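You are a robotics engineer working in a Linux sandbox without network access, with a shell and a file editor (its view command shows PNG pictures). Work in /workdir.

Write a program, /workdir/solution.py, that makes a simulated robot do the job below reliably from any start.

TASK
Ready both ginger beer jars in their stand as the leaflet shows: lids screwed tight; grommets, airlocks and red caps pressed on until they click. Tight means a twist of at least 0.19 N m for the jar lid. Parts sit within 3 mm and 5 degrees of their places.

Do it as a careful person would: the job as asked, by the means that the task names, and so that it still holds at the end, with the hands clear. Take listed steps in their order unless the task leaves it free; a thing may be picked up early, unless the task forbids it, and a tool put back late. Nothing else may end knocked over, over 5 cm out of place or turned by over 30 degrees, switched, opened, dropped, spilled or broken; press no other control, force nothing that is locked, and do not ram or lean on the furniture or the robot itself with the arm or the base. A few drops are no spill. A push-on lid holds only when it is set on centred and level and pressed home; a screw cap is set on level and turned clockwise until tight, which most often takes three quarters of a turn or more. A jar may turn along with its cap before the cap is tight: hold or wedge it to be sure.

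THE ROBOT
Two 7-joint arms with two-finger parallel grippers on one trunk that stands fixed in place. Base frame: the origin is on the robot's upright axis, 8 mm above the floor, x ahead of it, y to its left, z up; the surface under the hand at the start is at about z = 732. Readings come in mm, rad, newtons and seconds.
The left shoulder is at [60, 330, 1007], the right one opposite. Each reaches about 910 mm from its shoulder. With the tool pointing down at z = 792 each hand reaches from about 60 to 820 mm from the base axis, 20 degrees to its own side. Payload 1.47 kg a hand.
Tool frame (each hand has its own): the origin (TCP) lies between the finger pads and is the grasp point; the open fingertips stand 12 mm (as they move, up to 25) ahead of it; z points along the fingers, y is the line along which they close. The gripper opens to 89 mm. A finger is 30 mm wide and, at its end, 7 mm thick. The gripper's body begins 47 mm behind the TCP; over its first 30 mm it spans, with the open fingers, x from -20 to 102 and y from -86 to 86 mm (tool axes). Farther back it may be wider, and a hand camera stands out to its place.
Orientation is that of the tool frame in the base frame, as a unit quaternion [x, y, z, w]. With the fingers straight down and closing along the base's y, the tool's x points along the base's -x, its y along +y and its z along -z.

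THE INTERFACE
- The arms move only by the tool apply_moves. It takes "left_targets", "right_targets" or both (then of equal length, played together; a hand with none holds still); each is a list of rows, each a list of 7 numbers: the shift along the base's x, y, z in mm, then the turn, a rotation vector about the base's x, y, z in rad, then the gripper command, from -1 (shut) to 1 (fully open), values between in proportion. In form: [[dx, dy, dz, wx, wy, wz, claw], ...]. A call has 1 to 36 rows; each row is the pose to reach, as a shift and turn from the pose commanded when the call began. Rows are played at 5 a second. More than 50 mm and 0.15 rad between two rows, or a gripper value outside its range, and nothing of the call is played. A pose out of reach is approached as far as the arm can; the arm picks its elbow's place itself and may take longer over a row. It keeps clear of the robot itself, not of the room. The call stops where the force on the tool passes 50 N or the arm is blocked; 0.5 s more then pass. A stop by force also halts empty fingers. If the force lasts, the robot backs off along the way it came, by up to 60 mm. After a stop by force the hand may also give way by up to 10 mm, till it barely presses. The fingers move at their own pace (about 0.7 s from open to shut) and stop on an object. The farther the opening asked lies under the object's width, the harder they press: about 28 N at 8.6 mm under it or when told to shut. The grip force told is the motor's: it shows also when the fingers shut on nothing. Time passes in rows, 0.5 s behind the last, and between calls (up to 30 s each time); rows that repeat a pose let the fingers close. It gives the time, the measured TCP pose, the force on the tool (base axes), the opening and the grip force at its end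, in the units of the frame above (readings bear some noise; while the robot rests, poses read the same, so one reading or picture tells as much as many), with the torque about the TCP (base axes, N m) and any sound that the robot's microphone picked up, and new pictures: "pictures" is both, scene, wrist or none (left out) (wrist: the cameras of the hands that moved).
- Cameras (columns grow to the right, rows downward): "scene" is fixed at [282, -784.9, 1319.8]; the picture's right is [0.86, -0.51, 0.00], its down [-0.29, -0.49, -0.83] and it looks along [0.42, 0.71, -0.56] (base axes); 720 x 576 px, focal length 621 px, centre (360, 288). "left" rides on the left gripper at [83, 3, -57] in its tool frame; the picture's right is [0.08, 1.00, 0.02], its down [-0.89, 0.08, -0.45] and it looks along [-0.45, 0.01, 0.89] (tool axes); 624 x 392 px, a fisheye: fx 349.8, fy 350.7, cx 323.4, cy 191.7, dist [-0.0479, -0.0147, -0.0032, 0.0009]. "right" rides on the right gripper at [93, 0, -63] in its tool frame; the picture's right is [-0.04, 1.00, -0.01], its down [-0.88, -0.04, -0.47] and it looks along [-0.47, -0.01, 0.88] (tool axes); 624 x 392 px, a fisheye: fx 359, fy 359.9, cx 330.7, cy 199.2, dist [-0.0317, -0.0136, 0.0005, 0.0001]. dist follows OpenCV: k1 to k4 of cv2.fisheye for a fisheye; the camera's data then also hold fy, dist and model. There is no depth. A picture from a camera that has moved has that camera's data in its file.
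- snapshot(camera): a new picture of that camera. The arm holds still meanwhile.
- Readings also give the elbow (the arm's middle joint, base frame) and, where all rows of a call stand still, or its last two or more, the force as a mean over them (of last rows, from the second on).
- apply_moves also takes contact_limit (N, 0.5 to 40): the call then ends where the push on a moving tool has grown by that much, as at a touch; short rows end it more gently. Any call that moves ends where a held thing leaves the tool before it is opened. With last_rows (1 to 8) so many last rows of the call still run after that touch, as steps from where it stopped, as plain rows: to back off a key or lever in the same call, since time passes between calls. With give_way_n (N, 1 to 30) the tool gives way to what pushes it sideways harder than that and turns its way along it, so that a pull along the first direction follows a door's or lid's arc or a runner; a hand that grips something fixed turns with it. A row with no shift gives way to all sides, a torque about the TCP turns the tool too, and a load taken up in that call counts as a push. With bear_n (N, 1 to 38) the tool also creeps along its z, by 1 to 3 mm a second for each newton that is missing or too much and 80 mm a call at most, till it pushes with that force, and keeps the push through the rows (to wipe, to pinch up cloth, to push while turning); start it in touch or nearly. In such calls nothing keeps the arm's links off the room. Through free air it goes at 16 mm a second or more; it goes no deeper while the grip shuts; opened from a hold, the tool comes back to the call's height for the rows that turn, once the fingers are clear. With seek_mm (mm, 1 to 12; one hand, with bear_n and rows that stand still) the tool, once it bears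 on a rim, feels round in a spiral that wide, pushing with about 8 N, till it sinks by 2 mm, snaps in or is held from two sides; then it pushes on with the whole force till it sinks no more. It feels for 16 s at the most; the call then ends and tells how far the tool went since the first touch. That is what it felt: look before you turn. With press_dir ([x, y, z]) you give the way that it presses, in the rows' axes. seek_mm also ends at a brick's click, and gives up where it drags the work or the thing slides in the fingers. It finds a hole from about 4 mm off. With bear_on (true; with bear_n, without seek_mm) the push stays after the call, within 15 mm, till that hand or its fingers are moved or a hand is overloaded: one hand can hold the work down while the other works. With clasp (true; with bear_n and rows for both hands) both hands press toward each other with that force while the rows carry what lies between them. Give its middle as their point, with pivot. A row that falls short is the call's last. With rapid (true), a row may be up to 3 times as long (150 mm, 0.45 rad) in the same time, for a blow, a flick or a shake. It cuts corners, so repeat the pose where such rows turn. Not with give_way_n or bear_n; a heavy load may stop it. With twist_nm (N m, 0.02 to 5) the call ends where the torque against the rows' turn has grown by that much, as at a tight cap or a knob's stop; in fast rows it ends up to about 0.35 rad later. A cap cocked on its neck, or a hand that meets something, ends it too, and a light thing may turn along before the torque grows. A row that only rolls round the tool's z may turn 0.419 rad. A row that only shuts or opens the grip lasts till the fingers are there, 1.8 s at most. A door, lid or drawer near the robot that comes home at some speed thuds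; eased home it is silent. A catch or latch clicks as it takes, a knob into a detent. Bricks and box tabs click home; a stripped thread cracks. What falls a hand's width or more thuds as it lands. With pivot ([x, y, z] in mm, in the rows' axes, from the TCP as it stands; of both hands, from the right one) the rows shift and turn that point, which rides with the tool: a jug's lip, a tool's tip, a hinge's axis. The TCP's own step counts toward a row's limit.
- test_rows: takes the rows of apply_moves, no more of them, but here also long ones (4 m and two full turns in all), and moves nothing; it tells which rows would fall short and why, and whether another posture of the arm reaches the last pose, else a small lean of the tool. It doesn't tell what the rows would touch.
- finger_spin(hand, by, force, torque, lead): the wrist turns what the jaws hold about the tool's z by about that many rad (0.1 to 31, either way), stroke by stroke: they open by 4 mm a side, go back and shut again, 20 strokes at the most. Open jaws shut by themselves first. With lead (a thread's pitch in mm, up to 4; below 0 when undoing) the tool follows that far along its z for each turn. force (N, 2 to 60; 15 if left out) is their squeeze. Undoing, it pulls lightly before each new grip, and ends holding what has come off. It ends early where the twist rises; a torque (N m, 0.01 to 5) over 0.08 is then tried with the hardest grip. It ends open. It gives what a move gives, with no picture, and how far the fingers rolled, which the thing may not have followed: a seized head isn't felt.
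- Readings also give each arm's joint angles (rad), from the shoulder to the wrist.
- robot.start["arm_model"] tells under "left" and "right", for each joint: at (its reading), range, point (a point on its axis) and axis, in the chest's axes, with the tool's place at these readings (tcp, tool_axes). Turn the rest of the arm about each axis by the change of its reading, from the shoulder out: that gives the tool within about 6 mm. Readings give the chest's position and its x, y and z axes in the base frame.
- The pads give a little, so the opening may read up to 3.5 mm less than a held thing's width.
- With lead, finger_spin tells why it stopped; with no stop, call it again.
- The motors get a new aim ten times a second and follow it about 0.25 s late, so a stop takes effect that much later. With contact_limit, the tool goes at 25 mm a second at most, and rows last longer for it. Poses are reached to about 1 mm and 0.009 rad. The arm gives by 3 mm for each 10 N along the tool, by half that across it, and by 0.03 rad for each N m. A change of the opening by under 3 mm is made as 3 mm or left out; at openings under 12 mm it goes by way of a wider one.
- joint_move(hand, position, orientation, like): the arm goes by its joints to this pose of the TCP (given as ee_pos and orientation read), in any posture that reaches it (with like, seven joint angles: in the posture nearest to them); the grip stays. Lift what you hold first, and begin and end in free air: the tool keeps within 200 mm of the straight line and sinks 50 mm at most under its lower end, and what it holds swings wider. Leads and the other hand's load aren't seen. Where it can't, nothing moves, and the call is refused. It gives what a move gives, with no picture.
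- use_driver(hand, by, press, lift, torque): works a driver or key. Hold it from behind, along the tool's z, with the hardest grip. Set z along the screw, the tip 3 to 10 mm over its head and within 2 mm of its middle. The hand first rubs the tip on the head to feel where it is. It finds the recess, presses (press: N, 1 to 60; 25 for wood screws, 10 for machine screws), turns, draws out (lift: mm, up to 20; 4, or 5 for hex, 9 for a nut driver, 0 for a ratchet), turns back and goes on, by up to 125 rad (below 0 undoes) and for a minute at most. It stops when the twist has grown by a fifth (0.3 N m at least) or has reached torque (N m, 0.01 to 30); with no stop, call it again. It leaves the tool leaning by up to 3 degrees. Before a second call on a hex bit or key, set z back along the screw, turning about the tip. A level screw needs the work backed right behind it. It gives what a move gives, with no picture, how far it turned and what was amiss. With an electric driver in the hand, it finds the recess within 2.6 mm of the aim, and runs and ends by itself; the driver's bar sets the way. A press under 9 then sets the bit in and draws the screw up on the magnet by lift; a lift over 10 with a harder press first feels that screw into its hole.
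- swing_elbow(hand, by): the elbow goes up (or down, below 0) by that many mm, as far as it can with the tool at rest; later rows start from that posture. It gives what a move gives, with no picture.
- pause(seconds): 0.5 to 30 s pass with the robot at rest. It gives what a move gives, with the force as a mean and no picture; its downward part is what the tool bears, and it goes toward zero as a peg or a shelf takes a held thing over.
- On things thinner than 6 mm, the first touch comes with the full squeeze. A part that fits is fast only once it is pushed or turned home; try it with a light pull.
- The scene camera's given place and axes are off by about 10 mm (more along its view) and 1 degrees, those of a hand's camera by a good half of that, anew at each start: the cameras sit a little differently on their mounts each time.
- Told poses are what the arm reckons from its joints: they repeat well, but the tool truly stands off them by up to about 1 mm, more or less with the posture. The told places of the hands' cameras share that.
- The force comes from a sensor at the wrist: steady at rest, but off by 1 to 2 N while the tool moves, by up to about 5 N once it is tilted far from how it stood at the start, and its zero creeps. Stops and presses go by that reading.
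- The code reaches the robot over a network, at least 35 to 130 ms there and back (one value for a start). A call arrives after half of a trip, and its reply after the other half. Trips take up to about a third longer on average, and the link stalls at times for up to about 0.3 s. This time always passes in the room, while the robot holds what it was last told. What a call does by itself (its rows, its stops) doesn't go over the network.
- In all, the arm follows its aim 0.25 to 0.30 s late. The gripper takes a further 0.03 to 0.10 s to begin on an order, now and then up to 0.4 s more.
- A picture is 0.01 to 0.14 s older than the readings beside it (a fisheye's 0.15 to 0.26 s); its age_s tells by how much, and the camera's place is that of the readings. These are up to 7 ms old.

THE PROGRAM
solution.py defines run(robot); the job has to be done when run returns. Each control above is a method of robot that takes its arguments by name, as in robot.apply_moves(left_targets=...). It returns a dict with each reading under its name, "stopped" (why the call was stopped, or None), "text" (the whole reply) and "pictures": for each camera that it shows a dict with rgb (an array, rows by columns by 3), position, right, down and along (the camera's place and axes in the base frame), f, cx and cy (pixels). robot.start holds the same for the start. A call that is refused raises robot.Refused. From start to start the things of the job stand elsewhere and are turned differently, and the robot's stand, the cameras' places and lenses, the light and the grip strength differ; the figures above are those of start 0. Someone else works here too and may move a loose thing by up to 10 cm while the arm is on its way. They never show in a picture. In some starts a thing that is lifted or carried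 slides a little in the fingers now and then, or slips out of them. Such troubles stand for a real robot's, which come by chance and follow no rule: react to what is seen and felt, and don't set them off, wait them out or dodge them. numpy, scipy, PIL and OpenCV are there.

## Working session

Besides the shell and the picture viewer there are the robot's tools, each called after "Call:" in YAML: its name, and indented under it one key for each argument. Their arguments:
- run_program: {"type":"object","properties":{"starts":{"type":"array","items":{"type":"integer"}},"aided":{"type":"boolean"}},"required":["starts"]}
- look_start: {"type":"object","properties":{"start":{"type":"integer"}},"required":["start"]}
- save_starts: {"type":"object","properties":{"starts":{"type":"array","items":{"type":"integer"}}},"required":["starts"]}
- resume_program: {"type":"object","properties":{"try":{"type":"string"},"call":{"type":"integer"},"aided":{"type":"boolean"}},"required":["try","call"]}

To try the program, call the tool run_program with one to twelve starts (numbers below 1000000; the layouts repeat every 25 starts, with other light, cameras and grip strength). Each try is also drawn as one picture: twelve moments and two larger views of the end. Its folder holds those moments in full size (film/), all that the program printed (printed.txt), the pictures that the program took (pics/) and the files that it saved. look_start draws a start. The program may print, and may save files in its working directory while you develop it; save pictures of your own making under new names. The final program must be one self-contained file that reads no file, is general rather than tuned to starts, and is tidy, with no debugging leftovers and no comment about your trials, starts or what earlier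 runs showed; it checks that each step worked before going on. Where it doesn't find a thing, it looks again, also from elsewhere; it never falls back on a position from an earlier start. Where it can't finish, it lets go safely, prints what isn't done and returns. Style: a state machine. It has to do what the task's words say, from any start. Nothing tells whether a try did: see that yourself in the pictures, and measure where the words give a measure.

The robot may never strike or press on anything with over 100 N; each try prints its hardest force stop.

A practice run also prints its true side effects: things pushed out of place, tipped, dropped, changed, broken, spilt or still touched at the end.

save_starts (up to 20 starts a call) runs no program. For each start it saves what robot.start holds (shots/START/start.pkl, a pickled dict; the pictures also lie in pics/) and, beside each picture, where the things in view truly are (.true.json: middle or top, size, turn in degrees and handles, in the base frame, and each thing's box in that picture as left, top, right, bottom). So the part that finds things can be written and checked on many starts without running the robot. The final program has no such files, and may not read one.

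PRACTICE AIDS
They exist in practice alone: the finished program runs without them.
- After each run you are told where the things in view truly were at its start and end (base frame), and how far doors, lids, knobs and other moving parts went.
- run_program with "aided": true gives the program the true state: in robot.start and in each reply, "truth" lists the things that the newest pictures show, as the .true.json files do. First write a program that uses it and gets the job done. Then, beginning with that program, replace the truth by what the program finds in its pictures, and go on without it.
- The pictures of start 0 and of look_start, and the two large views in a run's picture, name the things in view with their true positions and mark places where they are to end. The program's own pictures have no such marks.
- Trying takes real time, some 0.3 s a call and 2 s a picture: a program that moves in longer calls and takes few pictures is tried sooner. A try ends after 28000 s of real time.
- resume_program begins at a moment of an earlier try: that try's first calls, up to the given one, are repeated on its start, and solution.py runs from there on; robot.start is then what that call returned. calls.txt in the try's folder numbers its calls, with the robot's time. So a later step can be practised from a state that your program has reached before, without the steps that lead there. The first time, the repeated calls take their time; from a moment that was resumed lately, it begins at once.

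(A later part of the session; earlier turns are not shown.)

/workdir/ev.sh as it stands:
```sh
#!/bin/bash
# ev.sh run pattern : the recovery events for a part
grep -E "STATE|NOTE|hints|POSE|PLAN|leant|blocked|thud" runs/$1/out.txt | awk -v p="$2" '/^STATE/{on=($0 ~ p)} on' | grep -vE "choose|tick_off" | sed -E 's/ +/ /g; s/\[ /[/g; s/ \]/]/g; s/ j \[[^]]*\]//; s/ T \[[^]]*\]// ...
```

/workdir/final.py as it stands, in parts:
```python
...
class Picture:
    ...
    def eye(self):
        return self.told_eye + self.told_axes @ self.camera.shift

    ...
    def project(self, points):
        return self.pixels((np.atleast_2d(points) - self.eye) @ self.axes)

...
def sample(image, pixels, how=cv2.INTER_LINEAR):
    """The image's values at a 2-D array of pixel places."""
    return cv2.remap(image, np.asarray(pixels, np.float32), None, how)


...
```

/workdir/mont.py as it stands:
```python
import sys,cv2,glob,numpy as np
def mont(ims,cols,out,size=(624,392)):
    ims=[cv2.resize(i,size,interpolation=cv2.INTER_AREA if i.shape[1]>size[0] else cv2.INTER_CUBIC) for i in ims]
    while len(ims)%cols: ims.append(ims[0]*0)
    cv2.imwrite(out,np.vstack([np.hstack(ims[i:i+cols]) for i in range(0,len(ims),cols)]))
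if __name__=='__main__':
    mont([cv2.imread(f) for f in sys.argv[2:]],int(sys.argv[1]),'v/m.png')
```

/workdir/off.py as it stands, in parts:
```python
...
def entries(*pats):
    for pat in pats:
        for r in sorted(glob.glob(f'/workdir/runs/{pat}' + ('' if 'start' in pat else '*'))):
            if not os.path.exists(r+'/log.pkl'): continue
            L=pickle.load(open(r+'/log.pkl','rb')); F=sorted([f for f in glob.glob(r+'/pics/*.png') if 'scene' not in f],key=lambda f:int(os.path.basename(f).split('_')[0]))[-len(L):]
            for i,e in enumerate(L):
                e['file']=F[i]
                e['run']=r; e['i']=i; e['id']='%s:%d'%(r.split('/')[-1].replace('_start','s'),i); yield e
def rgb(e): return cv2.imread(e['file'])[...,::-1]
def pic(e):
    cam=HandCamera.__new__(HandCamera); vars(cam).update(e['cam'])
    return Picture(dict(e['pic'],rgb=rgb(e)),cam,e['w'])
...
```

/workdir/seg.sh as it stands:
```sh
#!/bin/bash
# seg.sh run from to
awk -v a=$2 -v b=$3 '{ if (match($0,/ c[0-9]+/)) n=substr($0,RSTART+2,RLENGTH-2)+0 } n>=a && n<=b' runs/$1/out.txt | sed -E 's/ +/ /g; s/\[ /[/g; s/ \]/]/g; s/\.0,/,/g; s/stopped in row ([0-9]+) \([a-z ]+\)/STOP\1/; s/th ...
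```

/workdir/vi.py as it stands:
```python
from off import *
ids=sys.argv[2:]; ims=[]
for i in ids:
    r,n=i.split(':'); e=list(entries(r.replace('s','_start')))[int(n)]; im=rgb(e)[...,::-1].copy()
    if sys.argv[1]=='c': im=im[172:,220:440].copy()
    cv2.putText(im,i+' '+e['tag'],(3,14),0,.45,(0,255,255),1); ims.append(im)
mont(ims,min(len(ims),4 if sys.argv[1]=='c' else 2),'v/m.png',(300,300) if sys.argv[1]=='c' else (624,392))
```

Call:
run_program:
  starts: [104,105,107,110,111,113,114,115,116,117,119,120]
  aided: true

```text
start 104: the program ran to its end; ended at 857 s after 553 calls; force stops 0; side effects: none; picture: runs/024_start104/film.png
truly, at the start (base frame, mm): jar stand middle [751.0, 109.0, 751.0], turned -79.0 degrees; starter jar middle [759.0, 311.0, 795.0], turned -119.0 degrees; glass weight middle [664.0, 318.0, 753.0], turned -26.0 degrees; airlock float middle [660.0, 377.0, 757.0], turned 99.0 degrees; starter jar middle [789.0, -69.0, 795.0], turned 87.0 degrees; glass weight middle [701.0, -100.0, 753.0], turned -88.0 degrees; airlock float middle [720.0, -145.0, 757.0], turned -22.0 degrees; jar lid middle [593.0, 308.0, 751.0], turned 102.0 degrees; grommet middle [587.0, 402.0, 750.0], turned -141.0 degrees; airlock middle [741.0, 406.0, 775.0], turned 140.0 degrees; dust cap middle [694.0, 408.0, 749.0], turned 5.0 degrees; jar lid middle [615.0, -121.0, 751.0], turned -11.0 degrees; grommet middle [638.0, -174.0, 750.0], turned -75.0 degrees; airlock middle [806.0, -131.0, 775.0], turned -91.0 degrees; dust cap middle [758.0, -187.0, 749.0], turned 75.0 degrees; parts board middle [727.0, -149.0, 744.0], turned -70.0 degrees
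truly, at the end (base frame, mm): jar stand middle [751.0, 109.0, 751.0], turned -79.0 degrees; starter jar middle [742.0, 158.0, 799.0], turned -171.0 degrees; starter jar middle [760.0, 60.0, 799.0], turned 99.0 degrees; airlock float middle [759.0, 60.0, 896.0], turned -6.0 degrees; jar lid middle [742.0, 158.0, 847.0], turned 2.0 degrees; grommet middle [742.0, 158.0, 856.0], turned 143.0 degrees; airlock middle [742.0, 158.0, 883.0], turned 120.0 degrees; dust cap middle [742.0, 158.0, 912.0], turned -17.0 degrees; jar lid middle [760.0, 60.0, 847.0], turned -56.0 degrees; grommet middle [760.0, 61.0, 856.0], turned -62.0 degrees; airlock middle [760.0, 61.0, 883.0], turned -77.0 degrees; dust cap middle [760.0, 61.0, 912.0], turned 93.0 degrees; parts board middle [669.0, 363.0, 744.0], turned -90.0 degrees
left jar: ready
right jar: ready

start 105: the program ran to its end; ended at 848 s after 552 calls; force stops 0; side effects: none; picture: runs/024_start105/film.png
truly, at the start (base frame, mm): jar stand middle [686.0, -51.0, 754.0], turned -89.0 degrees; starter jar middle [793.0, 137.0, 797.0], turned -83.0 degrees; glass weight middle [709.0, 144.0, 756.0], turned 32.0 degrees; airlock float middle [690.0, 190.0, 760.0], turned -157.0 degrees; starter jar middle [787.0, -257.0, 797.0], turned 130.0 degrees; glass weight middle [702.0, -209.0, 756.0], turned -117.0 degrees; airlock float middle [694.0, -297.0, 760.0], turned -108.0 degrees; jar lid middle [598.0, 131.0, 753.0], turned -16.0 degrees; grommet middle [580.0, 210.0, 753.0], turned 179.0 degrees; airlock middle [763.0, 224.0, 777.0], turned 3.0 degrees; dust cap middle [702.0, 275.0, 751.0], turned 69.0 degrees; jar lid middle [637.0, -227.0, 753.0], turned 133.0 degrees; grommet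 middle [607.0, -277.0, 753.0], turned 150.0 degrees; airlock middle [790.0, -348.0, 777.0], turned -103.0 degrees; dust cap middle [721.0, -375.0, 751.0], turned -100.0 degrees; parts board middle [701.0, -292.0, 747.0], turned -96.0 degrees
truly, at the end (base frame, mm): jar stand middle [686.0, -52.0, 754.0], turned -89.0 degrees; starter jar middle [685.0, -3.0, 800.0], turned -91.0 degrees; glass weight middle [685.0, -2.0, 836.0], turned 21.0 degrees; airlock float middle [683.0, -3.0, 894.0], turned -174.0 degrees; starter jar middle [687.0, -100.0, 800.0], turned 179.0 degrees; glass weight middle [686.0, -100.0, 836.0], turned -106.0 degrees; airlock float middle [686.0, -99.0, 894.0], turned -89.0 degrees; jar lid middle [685.0, -3.0, 847.0], turned 84.0 degrees; grommet middle [685.0, -3.0, 856.0], turned 177.0 degrees; airlock middle [685.0, -3.0, 881.0], turned -16.0 degrees; dust cap middle [685.0, -3.0, 910.0], turned 51.0 degrees; jar lid middle [687.0, -100.0, 847.0], turned -109.0 degrees; grommet middle [687.0, -100.0, 856.0], turned -137.0 degrees; airlock middle [687.0, -100.0, 881.0], turned -82.0 degrees; dust cap middle [687.0, -100.0, 910.0], turned -76.0 degrees; parts board middle [701.0, -292.0, 747.0], turned -96.0 degrees
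left jar: ready
right jar: ready

start 107: the program ran to its end; ended at 864 s after 558 calls; force stops 0; side effects: none; picture: runs/024_start107/film.png
truly, at the start (base frame, mm): jar stand middle [757.0, -62.0, 763.0], turned -123.0 degrees; starter jar middle [750.0, 143.0, 806.0], turned -80.0 degrees; glass weight middle [686.0, 150.0, 764.0], turned -40.0 degrees; airlock float middle [702.0, 192.0, 768.0], turned 148.0 degrees; starter jar middle [773.0, -260.0, 806.0], turned 142.0 degrees; glass weight middle [678.0, -236.0, 764.0], turned -61.0 degrees; airlock float middle [650.0, -290.0, 768.0], turned 35.0 degrees; jar lid middle [598.0, 136.0, 762.0], turned -94.0 degrees; grommet middle [624.0, 205.0, 761.0], turned -99.0 degrees; airlock middle [765.0, 246.0, 786.0], turned -68.0 degrees; dust cap middle [693.0, 290.0, 760.0], turned 147.0 degrees; jar lid middle [590.0, -198.0, 762.0], turned 159.0 degrees; grommet middle [573.0, -278.0, 761.0], turned 28.0 degrees; airlock middle [741.0, -324.0, 786.0], turned 128.0 degrees; dust cap middle [670.0, -354.0, 760.0], turned 124.0 degrees; parts board middle [673.0, -290.0, 755.0], turned -98.0 degrees
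truly, at the end (base frame, mm): jar stand middle [757.0, -62.0, 763.0], turned -123.0 degrees; starter jar middle [784.0, -21.0, 810.0], turned -125.0 degrees; starter jar middle [730.0, -103.0, 810.0], turned 146.0 degrees; jar lid middle [784.0, -21.0, 857.0], turned 93.0 degrees; grommet middle [784.0, -21.0, 866.0], turned -105.0 degrees; airlock middle [784.0, -21.0, 892.0], turned -87.0 degrees; dust cap middle [784.0, -21.0, 921.0], turned 112.0 degrees; jar lid middle [730.0, -103.0, 857.0], turned -2.0 degrees; grommet middle [730.0, -103.0, 866.0], turned 90.0 degrees; airlock middle [730.0, -103.0, 892.0], turned 148.0 degrees; dust cap middle [730.0, -103.0, 921.0], turned 148.0 degrees; parts board middle [673.0, -290.0, 755.0], turned -98.0 degrees; parts board middle [694.0, 210.0, 755.0], turned -93.0 degrees
the cap slipped out of the left hand
left jar: ready
right jar: ready

start 110: the program ran to its end; ended at 877 s after 549 calls; force stops 0; side effects: none; picture: runs/024_start110/film.png
truly, at the start (base frame, mm): jar stand middle [676.0, 91.0, 756.0], turned -75.0 degrees; starter jar middle [723.0, 287.0, 799.0], turned -179.0 degrees; glass weight middle [647.0, 247.0, 758.0], turned 119.0 degrees; airlock float middle [616.0, 332.0, 761.0], turned -80.0 degrees; starter jar middle [738.0, -88.0, 799.0], turned -63.0 degrees; glass weight middle [670.0, -107.0, 758.0], turned 96.0 degrees; airlock float middle [678.0, -147.0, 761.0], turned 104.0 degrees; jar lid middle [562.0, 250.0, 755.0], turned -87.0 degrees; grommet middle [541.0, 297.0, 754.0], turned -92.0 degrees; airlock middle [696.0, 384.0, 779.0], turned 6.0 degrees; dust cap middle [617.0, 423.0, 753.0], turned -54.0 degrees; jar lid middle [580.0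, -112.0, 755.0], turned 44.0 degrees; grommet middle [593.0, -173.0, 754.0], turned -10.0 degrees; airlock middle [764.0, -183.0, 779.0], turned 31.0 degrees; dust cap middle [704.0, -209.0, 753.0], turned -65.0 degrees; parts board middle [620.0, 320.0, 749.0], turned -79.0 degrees
truly, at the end (base frame, mm): jar stand middle [676.0, 91.0, 756.0], turned -75.0 degrees; starter jar middle [663.0, 139.0, 803.0], turned -167.0 degrees; glass weight middle [663.0, 138.0, 839.0], turned 107.0 degrees; airlock float middle [663.0, 139.0, 900.0], turned -96.0 degrees; starter jar middle [689.0, 44.0, 803.0], turned -77.0 degrees; airlock float middle [688.0, 44.0, 900.0], turned 118.0 degrees; jar lid middle [663.0, 139.0, 851.0], turned 92.0 degrees; grommet middle [663.0, 139.0, 860.0], turned -175.0 degrees; airlock middle [663.0, 139.0, 886.0], turned -15.0 degrees; dust cap middle [663.0, 139.0, 916.0], turned -81.0 degrees; jar lid middle [689.0, 44.0, 851.0], turned -150.0 degrees; grommet middle [689.0, 44.0, 860.0], turned 13.0 degrees; airlock middle [689.0, 44.0, 886.0], turned 49.0 degrees; dust cap middle [689.0, 44.0, 916.0], turned -45.0 degrees; parts board middle [620.0, 320.0, 749.0], turned -79.0 degrees; parts board middle [684.0, -152.0, 749.0], turned -78.0 degrees
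left jar: ready
right jar: ready

start 111: the program ran to its end; ended at 1111 s after 640 calls; force stops 0; side effects: none; picture: runs/024_start111/film.png
truly, at the start (base frame, mm): jar stand middle [674.0, 88.0, 766.0], turned -79.0 degrees; starter jar middle [761.0, 300.0, 813.0], turned 57.0 degrees; glass weight middle [674.0, 253.0, 768.0], turned 144.0 degrees; airlock float middle [662.0, 328.0, 772.0], turned -111.0 degrees; starter jar middle [806.0, -49.0, 813.0], turned -44.0 degrees; glass weight middle [725.0, -60.0, 768.0], turned -30.0 degrees; airlock float middle [767.0, -175.0, 772.0], turned -59.0 degrees; jar lid middle [574.0, 253.0, 765.0], turned -132.0 degrees; grommet middle [558.0, 331.0, 765.0], turned 115.0 degrees; airlock middle [723.0, 397.0, 791.0], turned -132.0 degrees; dust cap middle [671.0, 407.0, 763.0], turned -15.0 degrees; jar lid middle [641.0, -125.0, 765.0], turned 176.0 degrees; grommet middle [666.0, -197.0, 765.0], turned 60.0 degrees; airlock middle [859.0, -122.0, 791.0], turned -45.0 degrees; dust cap middle [775.0, -227.0, 763.0], turned 177.0 degrees; parts board middle [653.0, 343.0, 759.0], turned -82.0 degrees
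truly, at the end (base frame, mm): jar stand middle [674.0, 88.0, 766.0], turned -79.0 degrees; starter jar middle [663.0, 140.0, 817.0], turned 10.0 degrees; glass weight middle [663.0, 141.0, 855.0], turned 129.0 degrees; airlock float middle [663.0, 139.0, 919.0], turned -127.0 degrees; starter jar middle [684.0, 36.0, 817.0], turned -81.0 degrees; glass weight middle [684.0, 38.0, 855.0], turned -22.0 degrees; airlock float middle [683.0, 35.0, 919.0], turned -3.0 degrees; jar lid middle [663.0, 140.0, 867.0], turned -44.0 degrees; grommet middle [663.0, 140.0, 877.0], turned 42.0 degrees; airlock middle [663.0, 140.0, 905.0], turned -155.0 degrees; dust cap middle [663.0, 140.0, 936.0], turned -40.0 degrees; jar lid middle [684.0, 36.0, 867.0], turned -73.0 degrees; grommet middle [684.0, 36.0, 877.0], turned 39.0 degrees; airlock middle [684.0, 36.0, 905.0], turned -25.0 degrees; dust cap middle [684.0, 36.0, 936.0], turned -161.0 degrees; parts board middle [653.0, 343.0, 759.0], turned -82.0 degrees
the float slipped out of the right hand
the float slipped out of the right hand
left jar: ready
right jar: ready

start 113: the program ran to its end; ended at 870 s after 565 calls; force stops 0; side effects: none; picture: runs/024_start113/film.png
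truly, at the start (base frame, mm): jar stand middle [683.0, -147.0, 749.0], turned -108.0 degrees; starter jar middle [799.0, 31.0, 793.0], turned -154.0 degrees; glass weight middle [715.0, 50.0, 751.0], turned 48.0 degrees; airlock float middle [716.0, 98.0, 755.0], turned -139.0 degrees; starter jar middle [720.0, -341.0, 793.0], turned 10.0 degrees; glass weight middle [629.0, -308.0, 751.0], turned -130.0 degrees; airlock float middle [604.0, -405.0, 755.0], turned 65.0 degrees; jar lid middle [612.0, 63.0, 748.0], turned -80.0 degrees; grommet middle [637.0, 161.0, 747.0], turned 0.0 degrees; airlock middle [797.0, 99.0, 773.0], turned -42.0 degrees; dust cap middle [724.0, 175.0, 746.0], turned 61.0 degrees; jar lid middle [530.0, -289.0, 748.0], turned -155.0 degrees; grommet middle [489.0, -380.0, 747.0], turned -35.0 degrees; airlock middle [653.0, -458.0, 773.0], turned 103.0 degrees; dust cap middle [559.0, -463.0, 746.0], turned 157.0 degrees; parts board middle [718.0, 108.0, 742.0], turned -100.0 degrees
truly, at the end (base frame, mm): jar stand middle [683.0, -147.0, 749.0], turned -108.0 degrees; starter jar middle [698.0, -99.0, 797.0], turned 161.0 degrees; glass weight middle [697.0, -100.0, 834.0], turned 35.0 degrees; airlock float middle [697.0, -99.0, 895.0], turned -154.0 degrees; starter jar middle [667.0, -195.0, 797.0], turned -19.0 degrees; glass weight middle [668.0, -196.0, 834.0], turned -114.0 degrees; airlock float middle [666.0, -195.0, 895.0], turned 90.0 degrees; jar lid middle [698.0, -99.0, 846.0], turned 87.0 degrees; grommet middle [698.0, -99.0, 855.0], turned 31.0 degrees; airlock middle [698.0, -99.0, 882.0], turned -59.0 degrees; dust cap middle [698.0, -99.0, 911.0], turned 40.0 degrees; jar lid middle [667.0, -195.0,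 846.0], turned 29.0 degrees; grommet middle [667.0, -195.0, 855.0], turned -15.0 degrees; airlock middle [667.0, -195.0, 882.0], turned 129.0 degrees; dust cap middle [667.0, -195.0, 911.0], turned -175.0 degrees; parts board middle [595.0, -389.0, 742.0], turned -111.0 degrees
the jar slipped out of the right hand
left jar: ready
right jar: ready

start 114: the program ran to its end; ended at 838 s after 548 calls; force stops 0; side effects: none; picture: runs/024_start114/film.png
truly, at the start (base frame, mm): jar stand middle [657.0, -132.0, 759.0], turned -110.0 degrees; starter jar middle [791.0, 50.0, 803.0], turned -135.0 degrees; glass weight middle [706.0, 73.0, 761.0], turned 158.0 degrees; airlock float middle [728.0, 146.0, 765.0], turned 51.0 degrees; starter jar middle [703.0, -325.0, 803.0], turned -116.0 degrees; glass weight middle [632.0, -316.0, 761.0], turned -2.0 degrees; airlock float middle [624.0, -387.0, 765.0], turned 131.0 degrees; jar lid middle [647.0, 107.0, 758.0], turned 166.0 degrees; grommet middle [644.0, 167.0, 758.0], turned 126.0 degrees; airlock middle [829.0, 151.0, 783.0], turned 162.0 degrees; dust cap middle [766.0, 200.0, 756.0], turned 121.0 degrees; jar lid middle [558.0, -311.0, 758.0], turned 31.0 degrees; grommet middle [532.0, -377.0, 758.0], turned -122.0 degrees; airlock middle [724.0, -389.0, 783.0], turned 155.0 degrees; dust cap middle [648.0, -426.0, 756.0], turned -173.0 degrees; parts board middle [636.0, -370.0, 752.0], turned -97.0 degrees
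truly, at the end (base frame, mm): jar stand middle [657.0, -132.0, 759.0], turned -110.0 degrees; starter jar middle [674.0, -84.0, 807.0], turned -110.0 degrees; glass weight middle [674.0, -85.0, 844.0], turned 138.0 degrees; airlock float middle [673.0, -83.0, 904.0], turned 32.0 degrees; starter jar middle [641.0, -179.0, 807.0], turned -112.0 degrees; glass weight middle [642.0, -178.0, 844.0], turned 8.0 degrees; airlock float middle [640.0, -179.0, 904.0], turned 150.0 degrees; jar lid middle [674.0, -84.0, 855.0], turned 55.0 degrees; grommet middle [674.0, -84.0, 864.0], turned 91.0 degrees; airlock middle [674.0, -84.0, 891.0], turned 144.0 degrees; dust cap middle [674.0, -84.0, 921.0], turned 98.0 degrees; jar lid middle [641.0, -179.0, 855.0], turned -69.0 degrees; grommet middle [641.0, -179.0, 864.0], turned -94.0 degrees; airlock middle [641.0, -179.0, 891.0], turned 176.0 degrees; dust cap middle [641.0, -179.0, 920.0], turned -150.0 degrees; parts board middle [636.0, -370.0, 752.0], turned -97.0 degrees
left jar: ready
right jar: ready

start 115: the program ran to its end; ended at 1043 s after 651 calls; force stops 0; side effects: none; picture: runs/024_start115/film.png
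truly, at the start (base frame, mm): jar stand middle [692.0, -12.0, 754.0], turned -79.0 degrees; starter jar middle [730.0, 185.0, 799.0], turned 6.0 degrees; glass weight middle [647.0, 197.0, 756.0], turned 42.0 degrees; airlock float middle [699.0, 288.0, 760.0], turned 54.0 degrees; starter jar middle [764.0, -198.0, 799.0], turned 81.0 degrees; glass weight middle [687.0, -195.0, 756.0], turned -145.0 degrees; airlock float middle [688.0, -273.0, 760.0], turned 163.0 degrees; jar lid middle [553.0, 232.0, 753.0], turned 73.0 degrees; grommet middle [592.0, 315.0, 753.0], turned 150.0 degrees; airlock middle [761.0, 270.0, 779.0], turned 159.0 degrees; dust cap middle [722.0, 349.0, 752.0], turned -120.0 degrees; jar lid middle [616.0, -189.0, 753.0], turned -5.0 degrees; grommet middle [587.0, -285.0, 753.0], turned -23.0 degrees; airlock middle [769.0, -306.0, 779.0], turned -75.0 degrees; dust cap middle [713.0, -310.0, 752.0], turned -26.0 degrees; parts board middle [693.0, -256.0, 747.0], turned -92.0 degrees
truly, at the end (base frame, mm): jar stand middle [692.0, -12.0, 754.0], turned -79.0 degrees; starter jar middle [682.0, 38.0, 803.0], turned 9.0 degrees; glass weight middle [681.0, 37.0, 840.0], turned 28.0 degrees; airlock float middle [683.0, 40.0, 903.0], turned 35.0 degrees; starter jar middle [702.0, -62.0, 803.0], turned 100.0 degrees; glass weight middle [701.0, -62.0, 840.0], turned -138.0 degrees; airlock float middle [701.0, -62.0, 903.0], turned 180.0 degrees; jar lid middle [682.0, 38.0, 852.0], turned 140.0 degrees; grommet middle [682.0, 38.0, 862.0], turned 166.0 degrees; airlock middle [682.0, 38.0, 889.0], turned 139.0 degrees; dust cap middle [682.0, 38.0, 919.0], turned -146.0 degrees; jar lid middle [702.0, -62.0, 852.0], turned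 84.0 degrees; grommet middle [702.0, -62.0, 862.0], turned 23.0 degrees; airlock middle [702.0, -62.0, 889.0], turned -55.0 degrees; dust cap middle [702.0, -62.0, 919.0], turned -5.0 degrees; parts board middle [679.0, 265.0, 747.0], turned -105.0 degrees
left jar: ready
right jar: ready

start 116: the program ran to its end; ended at 799 s after 530 calls; force stops 0; side effects: none; picture: runs/024_start116/film.png
truly, at the start (base frame, mm): jar stand middle [656.0, 93.0, 762.0], turned -92.0 degrees; starter jar middle [704.0, 283.0, 806.0], turned -174.0 degrees; glass weight middle [638.0, 256.0, 764.0], turned 119.0 degrees; airlock float middle [617.0, 328.0, 768.0], turned -38.0 degrees; starter jar middle [774.0, -60.0, 806.0], turned 82.0 degrees; glass weight middle [680.0, -77.0, 764.0], turned -126.0 degrees; airlock float middle [742.0, -148.0, 768.0], turned -156.0 degrees; jar lid middle [526.0, 291.0, 761.0], turned -40.0 degrees; grommet middle [534.0, 365.0, 761.0], turned -144.0 degrees; airlock middle [729.0, 369.0, 786.0], turned 78.0 degrees; dust cap middle [621.0, 441.0, 759.0], turned 44.0 degrees; jar lid middle [635.0, -139.0, 761.0], turned -109.0 degrees; grommet middle [661.0, -186.0, 761.0], turned -161.0 degrees; airlock middle [800.0, -120.0, 786.0], turned -43.0 degrees; dust cap middle [766.0, -226.0, 759.0], turned -84.0 degrees; parts board middle [730.0, -140.0, 755.0], turned -66.0 degrees
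truly, at the end (base frame, mm): jar stand middle [656.0, 93.0, 762.0], turned -92.0 degrees; starter jar middle [658.0, 142.0, 810.0], turned 176.0 degrees; airlock float middle [658.0, 143.0, 907.0], turned -51.0 degrees; starter jar middle [654.0, 43.0, 810.0], turned 86.0 degrees; glass weight middle [653.0, 43.0, 846.0], turned -116.0 degrees; airlock float middle [656.0, 43.0, 907.0], turned -139.0 degrees; jar lid middle [658.0, 142.0, 858.0], turned 157.0 degrees; grommet middle [658.0, 142.0, 867.0], turned -93.0 degrees; airlock middle [658.0, 142.0, 894.0], turned 58.0 degrees; dust cap middle [658.0, 142.0, 923.0], turned 16.0 degrees; jar lid middle [654.0, 43.0, 858.0], turned 147.0 degrees; grommet middle [654.0, 43.0, 867.0], turned -141.0 degrees; airlock middle [654.0, 43.0, 894.0], turned -23.0 degrees; dust cap middle [654.0, 43.0, 923.0], turned -65.0 degrees; parts board middle [622.0, 343.0, 755.0], turned -83.0 degrees
left jar: ready
right jar: ready

start 117: the program ran to its end; ended at 802 s after 522 calls; force stops 0; side effects: none; picture: runs/024_start117/film.png
truly, at the start (base frame, mm): jar stand middle [711.0, -142.0, 761.0], turned -88.0 degrees; starter jar middle [798.0, 65.0, 805.0], turned 86.0 degrees; glass weight middle [733.0, 60.0, 763.0], turned -96.0 degrees; airlock float middle [703.0, 115.0, 766.0], turned -163.0 degrees; starter jar middle [749.0, -299.0, 805.0], turned 52.0 degrees; glass weight middle [642.0, -321.0, 763.0], turned 64.0 degrees; airlock float middle [636.0, -367.0, 766.0], turned 43.0 degrees; jar lid middle [649.0, 24.0, 760.0], turned -108.0 degrees; grommet middle [618.0, 111.0, 759.0], turned 72.0 degrees; airlock middle [803.0, 143.0, 785.0], turned 33.0 degrees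; dust cap middle [732.0, 189.0, 758.0], turned 86.0 degrees; jar lid middle [553.0, -336.0, 760.0], turned 107.0 degrees; grommet middle [544.0, -390.0, 759.0], turned 70.0 degrees; airlock middle [711.0, -404.0, 785.0], turned 67.0 degrees; dust cap middle [677.0, -439.0, 758.0], turned 45.0 degrees; parts board middle [727.0, 108.0, 754.0], turned -87.0 degrees
truly, at the end (base frame, mm): jar stand middle [711.0, -142.0, 761.0], turned -88.0 degrees; starter jar middle [709.0, -92.0, 809.0], turned 91.0 degrees; glass weight middle [708.0, -93.0, 845.0], turned -109.0 degrees; airlock float middle [709.0, -92.0, 905.0], turned -179.0 degrees; starter jar middle [713.0, -192.0, 809.0], turned 91.0 degrees; glass weight middle [712.0, -192.0, 845.0], turned 77.0 degrees; airlock float middle [711.0, -191.0, 906.0], turned 59.0 degrees; jar lid middle [709.0, -92.0, 856.0], turned 162.0 degrees; grommet middle [709.0, -92.0, 866.0], turned 48.0 degrees; airlock middle [709.0, -92.0, 892.0], turned 14.0 degrees; dust cap middle [709.0, -92.0, 922.0], turned 66.0 degrees; jar lid middle [713.0, -192.0, 856.0], turned 13.0 degrees; grommet middle [713.0, -192.0, 866.0], turned 81.0 degrees; airlock middle [713.0, -192.0, 892.0], turned 85.0 degrees; dust cap middle [713.0, -192.0, 922.0], turned 67.0 degrees; parts board middle [647.0, -379.0, 754.0], turned -89.0 degrees
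left jar: ready
right jar: ready

start 119: the program ran to its end; ended at 772 s after 520 calls; force stops 0; side effects: none; picture: runs/024_start119/film.png
truly, at the start (base frame, mm): jar stand middle [690.0, 6.0, 765.0], turned -84.0 degrees; starter jar middle [735.0, 192.0, 808.0], turned 92.0 degrees; glass weight middle [676.0, 148.0, 766.0], turned -62.0 degrees; airlock float middle [667.0, 227.0, 770.0], turned 106.0 degrees; starter jar middle [759.0, -154.0, 808.0], turned -107.0 degrees; glass weight middle [677.0, -186.0, 766.0], turned 118.0 degrees; airlock float middle [699.0, -224.0, 770.0], turned -156.0 degrees; jar lid middle [569.0, 164.0, 764.0], turned 70.0 degrees; grommet middle [583.0, 252.0, 763.0], turned -37.0 degrees; airlock middle [735.0, 303.0, 788.0], turned -168.0 degrees; dust cap middle [651.0, 333.0, 762.0], turned 77.0 degrees; jar lid middle [586.0, -211.0, 764.0], turned 54.0 degrees; grommet middle [593.0, -272.0, 763.0], turned 29.0 degrees; airlock middle [762.0, -244.0, 788.0], turned 84.0 degrees; dust cap middle [723.0, -293.0, 762.0], turned 73.0 degrees; parts board middle [662.0, 239.0, 757.0], turned -78.0 degrees
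truly, at the end (base frame, mm): jar stand middle [690.0, 6.0, 765.0], turned -84.0 degrees; starter jar middle [685.0, 55.0, 812.0], turned 94.0 degrees; glass weight middle [685.0, 57.0, 848.0], turned -73.0 degrees; airlock float middle [684.0, 56.0, 908.0], turned 93.0 degrees; starter jar middle [695.0, -43.0, 812.0], turned -86.0 degrees; glass weight middle [695.0, -44.0, 848.0], turned 123.0 degrees; airlock float middle [694.0, -43.0, 908.0], turned -142.0 degrees; jar lid middle [685.0, 55.0, 859.0], turned -42.0 degrees; grommet middle [685.0, 55.0, 869.0], turned -46.0 degrees; airlock middle [685.0, 55.0, 895.0], turned 169.0 degrees; dust cap middle [685.0, 55.0, 924.0], turned 53.0 degrees; jar lid middle [695.0, -43.0, 860.0], turned -54.0 degrees; grommet middle [695.0, -43.0, 869.0], turned 47.0 degrees; airlock middle [695.0, -43.0, 895.0], turned 102.0 degrees; dust cap middle [695.0, -43.0, 924.0], turned 94.0 degrees; parts board middle [662.0, 239.0, 757.0], turned -78.0 degrees
left jar: ready
right jar: ready

start 120: the program ran to its end; ended at 588 s after 369 calls; force stops 0; side effects: none; picture: runs/024_start120/film.png
truly, at the start (base frame, mm): jar stand middle [702.0, -144.0, 755.0], turned -114.0 degrees; starter jar middle [794.0, -4.0, 799.0], turned -156.0 degrees; glass weight middle [667.0, 21.0, 757.0], turned 115.0 degrees; airlock float middle [721.0, 98.0, 761.0], turned -159.0 degrees; starter jar middle [726.0, -363.0, 799.0], turned -126.0 degrees; glass weight middle [651.0, -337.0, 757.0], turned 118.0 degrees; airlock float middle [635.0, -409.0, 761.0], turned 161.0 degrees; jar lid middle [592.0, 37.0, 754.0], turned -33.0 degrees; grommet middle [619.0, 101.0, 754.0], turned -156.0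 degrees; airlock middle [801.0, 118.0, 779.0], turned -28.0 degrees; dust cap middle [716.0, 186.0, 753.0], turned 98.0 degrees; jar lid middle [577.0, -309.0, 754.0], turned 7.0 degrees; grommet middle [534.0, -407.0, 754.0], turned -108.0 degrees; airlock middle [691.0, -431.0, 779.0], turned -86.0 degrees; dust cap middle [615.0, -496.0, 753.0], turned 43.0 degrees; parts board middle [704.0, 93.0, 748.0], turned -99.0 degrees
truly, at the end (base frame, mm): jar stand middle [701.0, -144.0, 755.0], turned -114.0 degrees; starter jar middle [721.0, -99.0, 803.0], turned 154.0 degrees; starter jar middle [682.0, -188.0, 803.0], turned -113.0 degrees; glass weight middle [854.0, -74.0, 749.0], turned 88.0 degrees; airlock float middle [635.0, -409.0, 761.0], turned 161.0 degrees; jar lid middle [721.0, -99.0, 850.0], turned -156.0 degrees; airlock middle [721.0, -99.0, 885.0], turned -45.0 degrees; dust cap middle [721.0, -99.0, 915.0], turned 77.0 degrees; jar lid middle [577.0, -309.0, 754.0], turned 7.0 degrees; grommet middle [534.0, -407.0, 754.0], turned -108.0 degrees; airlock middle [691.0, -431.0, 779.0], turned -86.0 degrees; dust cap middle [615.0, -496.0, 753.0], turned 43.0 degrees; parts board middle [627.0, -394.0, 748.0], turned -105.0 degrees
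the weight slipped out of the right hand
left jar: ready
right jar: not done: weight, lid, grommet, airlock, float, cap
```

```bash
cd /workdir; python rep.py 024 | cut -c1-420; ./ev.sh 024_start120 "right weight"
```

```text
== 024_start104
   l jar c53 find gras lift carr set carr set chec tick set [14, 4] err [ 0.3 -0. 0.2] SLIDE [ 1.4 -0. 0.9] lean 1.0 new err [ 0.7 -0.4 -0.4] tt 1
   l weight c87 find gras find look find gras lift carr set chec tick set [4] c124 choose left hand out of reach, approached as far as the arm can: row 1
   j6min 0.1 elbow 1096.0 ['c1 survey left hand out of reach, approached as far as the arm can: row 1'] h c551 t853
== 024_start105
   j6min 0.3 elbow 1132.0 ['c3 survey right hand out of reach, approached as far as the arm can: row 1'] h c550 t843
== 024_start107
   l weight c71  set [4] err [ 0.1 -0.3 -0.2] SLIDE [-2.4 -0.1 0.8] lean 0.1 new err [-1.5 0.5 -2. ] tt 0
   l cap c507 find gras lift carr look find gras lift carr set chec pres tick set [4] c517 carry heard: thud | LEFT7
   j6min 0.0 elbow 1099.0 ['c3 survey right hand out of reach, approached as far as the arm can: row 1'] h c556 t859
== 024_start110
   l grommet c309 find gras find gras lift carr set chec pres tick set [4] c326 grasp LEFT2 c327 grasp LEFT2
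   j6min 0.3 elbow 1130.0 ['c1 survey left hand out of reach, approached as far as the arm can: row 1'] h c547 t873
== 024_start111
   l weight c70  set [4] err [ 0.1 -0.9 1.6] SLIDE [ 1.5 -0.2 0.8] lean 0.0 new err [ 1.8 -1.2 1.2] tt 0
   l lid c219  set [4] err [ 1. -1. -4.5] SLIDE [ 0.5 0. -3.7] lean 0.3 new err [ 0.7 -0.9 -0.8] tt 2
   r float c481 find gras lift look turn look turn look turn look find gras lift carr set chec tick set [4] c490 lift heard: thud | LEFT10 c506 turn_up heard: thud | LEFT7
   j6min 0.3 elbow 1101.0 ['c1 survey left hand out of reach, approached as far as the arm can: row 1']  c638 t1107
== 024_start113
   r jar c32 find gras lift look find gras lift carr set chec tick set [4] c41 lift LEFT5
   r cap c499  set [4] c527 press , pop
   j6min 0.2 elbow 1101.0 ['c3 survey right hand out of reach, approached as far as the arm can: row 1'] h c563 t865
== 024_start114
   l airlock c382 find gras lift carr set chec pres find gras lift carr set chec pres tick set [4, 4] err [-1.2 0.5 -2.2] tt 0
   j6min 0.3 elbow 1119.0 ['c3 survey right hand out of reach, approached as far as the arm can: row 1'] h c545 t832
== 024_start115
   r weight c89  set [4] err [1.7 1.4 1. ] tt 1
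   r grommet c373 find gras lift carr set chec look turn look turn look find gras lift carr set chec pres tick set [12, 4] c397 check heard: thud
   j6min 0.3 elbow 1150.0 ['c1 survey left hand out of reach, approached as far as the arm can: row 1']  c648 t1038
== 024_start116
   l jar c51  set [4] err [1.4 0.7 0.3] SLIDE [-0.8 0.9 1. ] lean 0.3 new err [ 0.8 0.2 -0.9] tt 0
   l grommet c295  set [8] c303 grasp LEFT2
   j6min 0.3 elbow 1130.0 ['c1 survey left hand out of reach, approached as far as the arm can: row 1'] h c528 t795
== 024_start117
   r grommet c320  set [8] c327 grasp LEFT2
   j6min 0.3 elbow 1115.0 ['c3 survey right hand out of reach, approached as far as the arm can: row 1'] h c519 t796
== 024_start119
   j6min 0.4 elbow 1165.0 ['c1 survey left hand out of reach, approached as far as the arm can: row 1'] h c518 t769
== 024_start120
   r jar c32 find gras lift carr set carr set chec tick set [14, 28]
   r weight c130 find gras lift carr look give set [] c140 carry LEFT8 c159 choose right hand out of reach, approached as far as the arm can: row 1
   j6min 0.2 elbow 1098.0 ['c3 survey right hand out of reach, approached as far as the arm can: row 1'] h c366 t581
S find c130 t216
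S grasp c132 t218
S lift c137 t228
S carry c139 t231
S look_round c140 t233
 hints [683.4 -83. 760.8]
POSE weight 0.15 lean 90 afloat 0.0 true 0 err [-32.9 15.7 -82.2]
 hints
 hints
 hints
 hints
S give_up c156 t272
```

```bash
cd /workdir && ./seg.sh 024_start120 130 156 | cut -c1-170 | grep -v "search\|refine"; python - <<'E'
from off import *
for e in entries('024_start120'):
    if 137<=e['n']<=156: print(e['id'],e['n'],e['tag'],[(t['centre'],t['tilt']) for t in e['truth'] if t['name']=='glass weight'])
E
```

```text
 c130 l 15 [389.5 329.9 1021.2] F [-0.4 -0.3 0.1] w 88.0 0.1 
STATE right weight find c130 t216
 c131 r 9 [585.1 -337.8 901.5] F [-0.5 -0.5 -0.2] w 88.0 0.1 
 pic 28 c132 [651, -337, 757.0] y118 t0 [747, 767.0]
STATE right weight grasp c132 t218
 c133 r 4 [647. -337.2 901.8] F [-0.5 -0.5 -0.2] w 24.8 0.1 
 c134 r 7 [647.7 -337.2 817.6] F [-0.3 -0.1 0.3] w 24.8 0.0 
 pic 29 c135 [651, -337, 757.0] y118 t0 [747, 767.0]
 c136 r 10 [648.3 -336.6 787.2] F [-0.5 -0.2 0.] w 24.8 0.1 
 c137 r 2 [648.3 -336.6 787.2] F [-0.5 -0.2 0.2] w 13.1 28.3 
STATE right weight lift c137 t228
 pic 30 c138 [651, -337, 757.0] y118 t0 [747, 768.0]
 c139 r 7 [647.8 -336.7 909.5] F [-0.3 -0.2 -0.9] w 13.1 27.3 
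STATE right weight carry c139 t231
 c140 r 9 [628.8 -200.8 909.6] F [-0.4 -0.3 -0.4] w 0.0 22.4 STOP8: the held thing left the tool
STATE right weight look_round c140 t233
 c141 r 5 [580.5 -213.6 990.] F [-0.3 -0.1 -0.3] w 14.7 0.0 
 pic 31 c142 [722, -98, 838.0] y111 t0 [828, 849.0]
 hints [683.4 -83. 760.8]
 c143 r 13 [550.7 -84.4 902.2] F [-0.1 0. 0.1] w 14.7 0.1 
 pic 32 c144 [722, -98, 838.0] y111 t0 [828, 849.0]
 c145 r 16 [616.4 -9.7 902.2] F [-0.4 0. -0.1] w 14.7 0.0 
 pic 33 c146 [722, -98, 838.0] y111 t0 [828, 849.0]
 c147 r 8 [685.6 -186.2 902.5] F [-0.1 0. -0.2] w 14.7 0.1 
 pic 34 c148 [722, -98, 838.0] y111 t0 [828, 849.0]
POSE weight 0.15 lean 90 afloat 0.0 true 0 err [-32.9 15.7 -82.2]
 c149 r 9 [583.1 -389.7 990.3] F [-0.1 0.2 -0.1] w 14.7 0.0 
 pic 35 c150 [722, -98, 838.0] y111 t0 [828, 849.0]
 hints
 c151 r 8 [632.9 -201.3 990.4] F [-0.2 -0.3 -0.1] w 14.7 0.0 
 pic 36 c152 [722, -98, 838.0] y111 t0 [828, 849.0]
 hints
 c153 r 6 [707.6 -295.4 990.4] F [0. -0.1 -0.5] w 14.7 0.0 
 pic 37 c154 [722, -98, 838.0] y111 t0 [828, 849.0]
 hints
 c155 r 8 [507.8 -296.5 989.9] F [0.2 -0.2 -0.1] w 14.7 0.0 
 pic 38 c156 [722, -98, 838.0] y111 t0 [828, 849.0]
 hints
STATE right weight give_up c156 t272
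STATE right weight choose c156 t272
024s120:30 138 weight lift [([722.0, -98.0, 838.0], 0), ([651.0, -337.0, 757.0], 0)]
024s120:31 142 weight look_round [([722.0, -98.0, 838.0], 0), ([854.0, -74.0, 749.0], 136)]
024s120:32 144 weight look_round [([722.0, -98.0, 838.0], 0), ([854.0, -74.0, 749.0], 136)]
024s120:33 146 weight look_round [([722.0, -98.0, 838.0], 0), ([854.0, -74.0, 749.0], 136)]
024s120:34 148 weight look_round [([722.0, -98.0, 838.0], 0), ([854.0, -74.0, 749.0], 136)]
024s120:35 150 weight look_round [([722.0, -98.0, 838.0], 0), ([854.0, -74.0, 749.0], 136)]
024s120:36 152 weight look_round [([722.0, -98.0, 838.0], 0), ([854.0, -74.0, 749.0], 136)]
024s120:37 154 weight look_round [([722.0, -98.0, 838.0], 0), ([854.0, -74.0, 749.0], 136)]
024s120:38 156 weight look_round [([722.0, -98.0, 838.0], 0), ([854.0, -74.0, 749.0], 136)]
```

```bash
cd /workdir && python vi.py f 024s120:31 024s120:34
```

```text
(no output)
```

View /workdir/v/m.png

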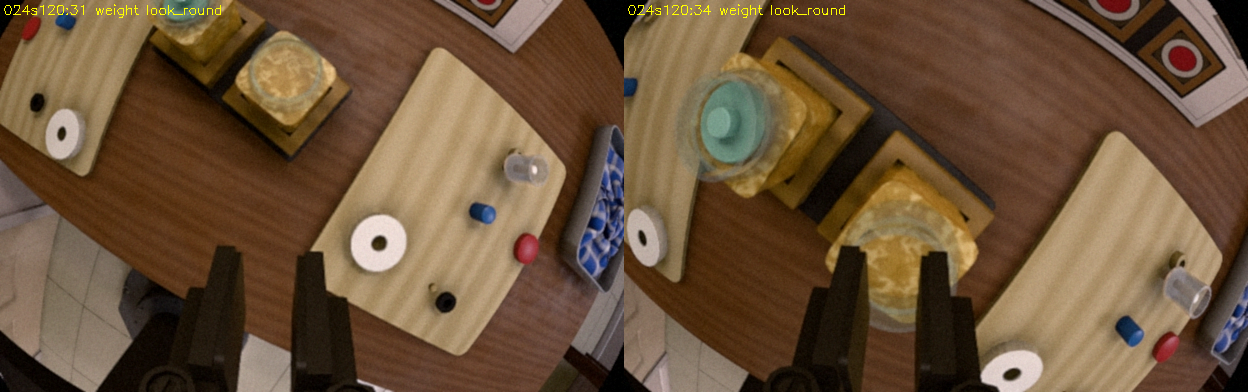

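```bash
cd /workdir && cat > d4.py <<'E'
from off import *
ims=[]
for r in ['024_start120','024_start104','024_start107','024_start111','024_start113','024_start116']:
    E=[e for e in entries(r) if e['state']=='survey']; lv=list(entries(r))[-1]['level']
    xs=np.arange(1100,380,-2.5); ys=np.arange(650,-650,-2.5); G=np.stack(np.broadcast_arrays(xs[:,None],ys[None],lv-10),-1)
    out=np.zeros(G.shape,np.uint8); best=np.full(G.shape[:2],1e9)
    for e in E:
        P=pic(e); u=P.project(G); ok=sample(P.clear,u)>0; d=np.linalg.norm((G-P.eye)[...,:2],axis=-1)+(P.eye[2]<1100)*300; m=ok&(d<best); out[m]=sample(rgb(e)[...,::-1].copy(),u)[m]; best[m]=d[m]
    for rad,c in((855,(0,255,0)),(500,(0,255,0)),(920,(255,0,255))): cv2.circle(out,(260,440),int(rad/2.5),c,1)
    cv2.putText(out,r,(3,12),0,.4,(0,255,255),1); ims.append(out)
mont(ims,3,'v/m.png',(520,288))
E
python d4.py
```

```text
(no output)
```

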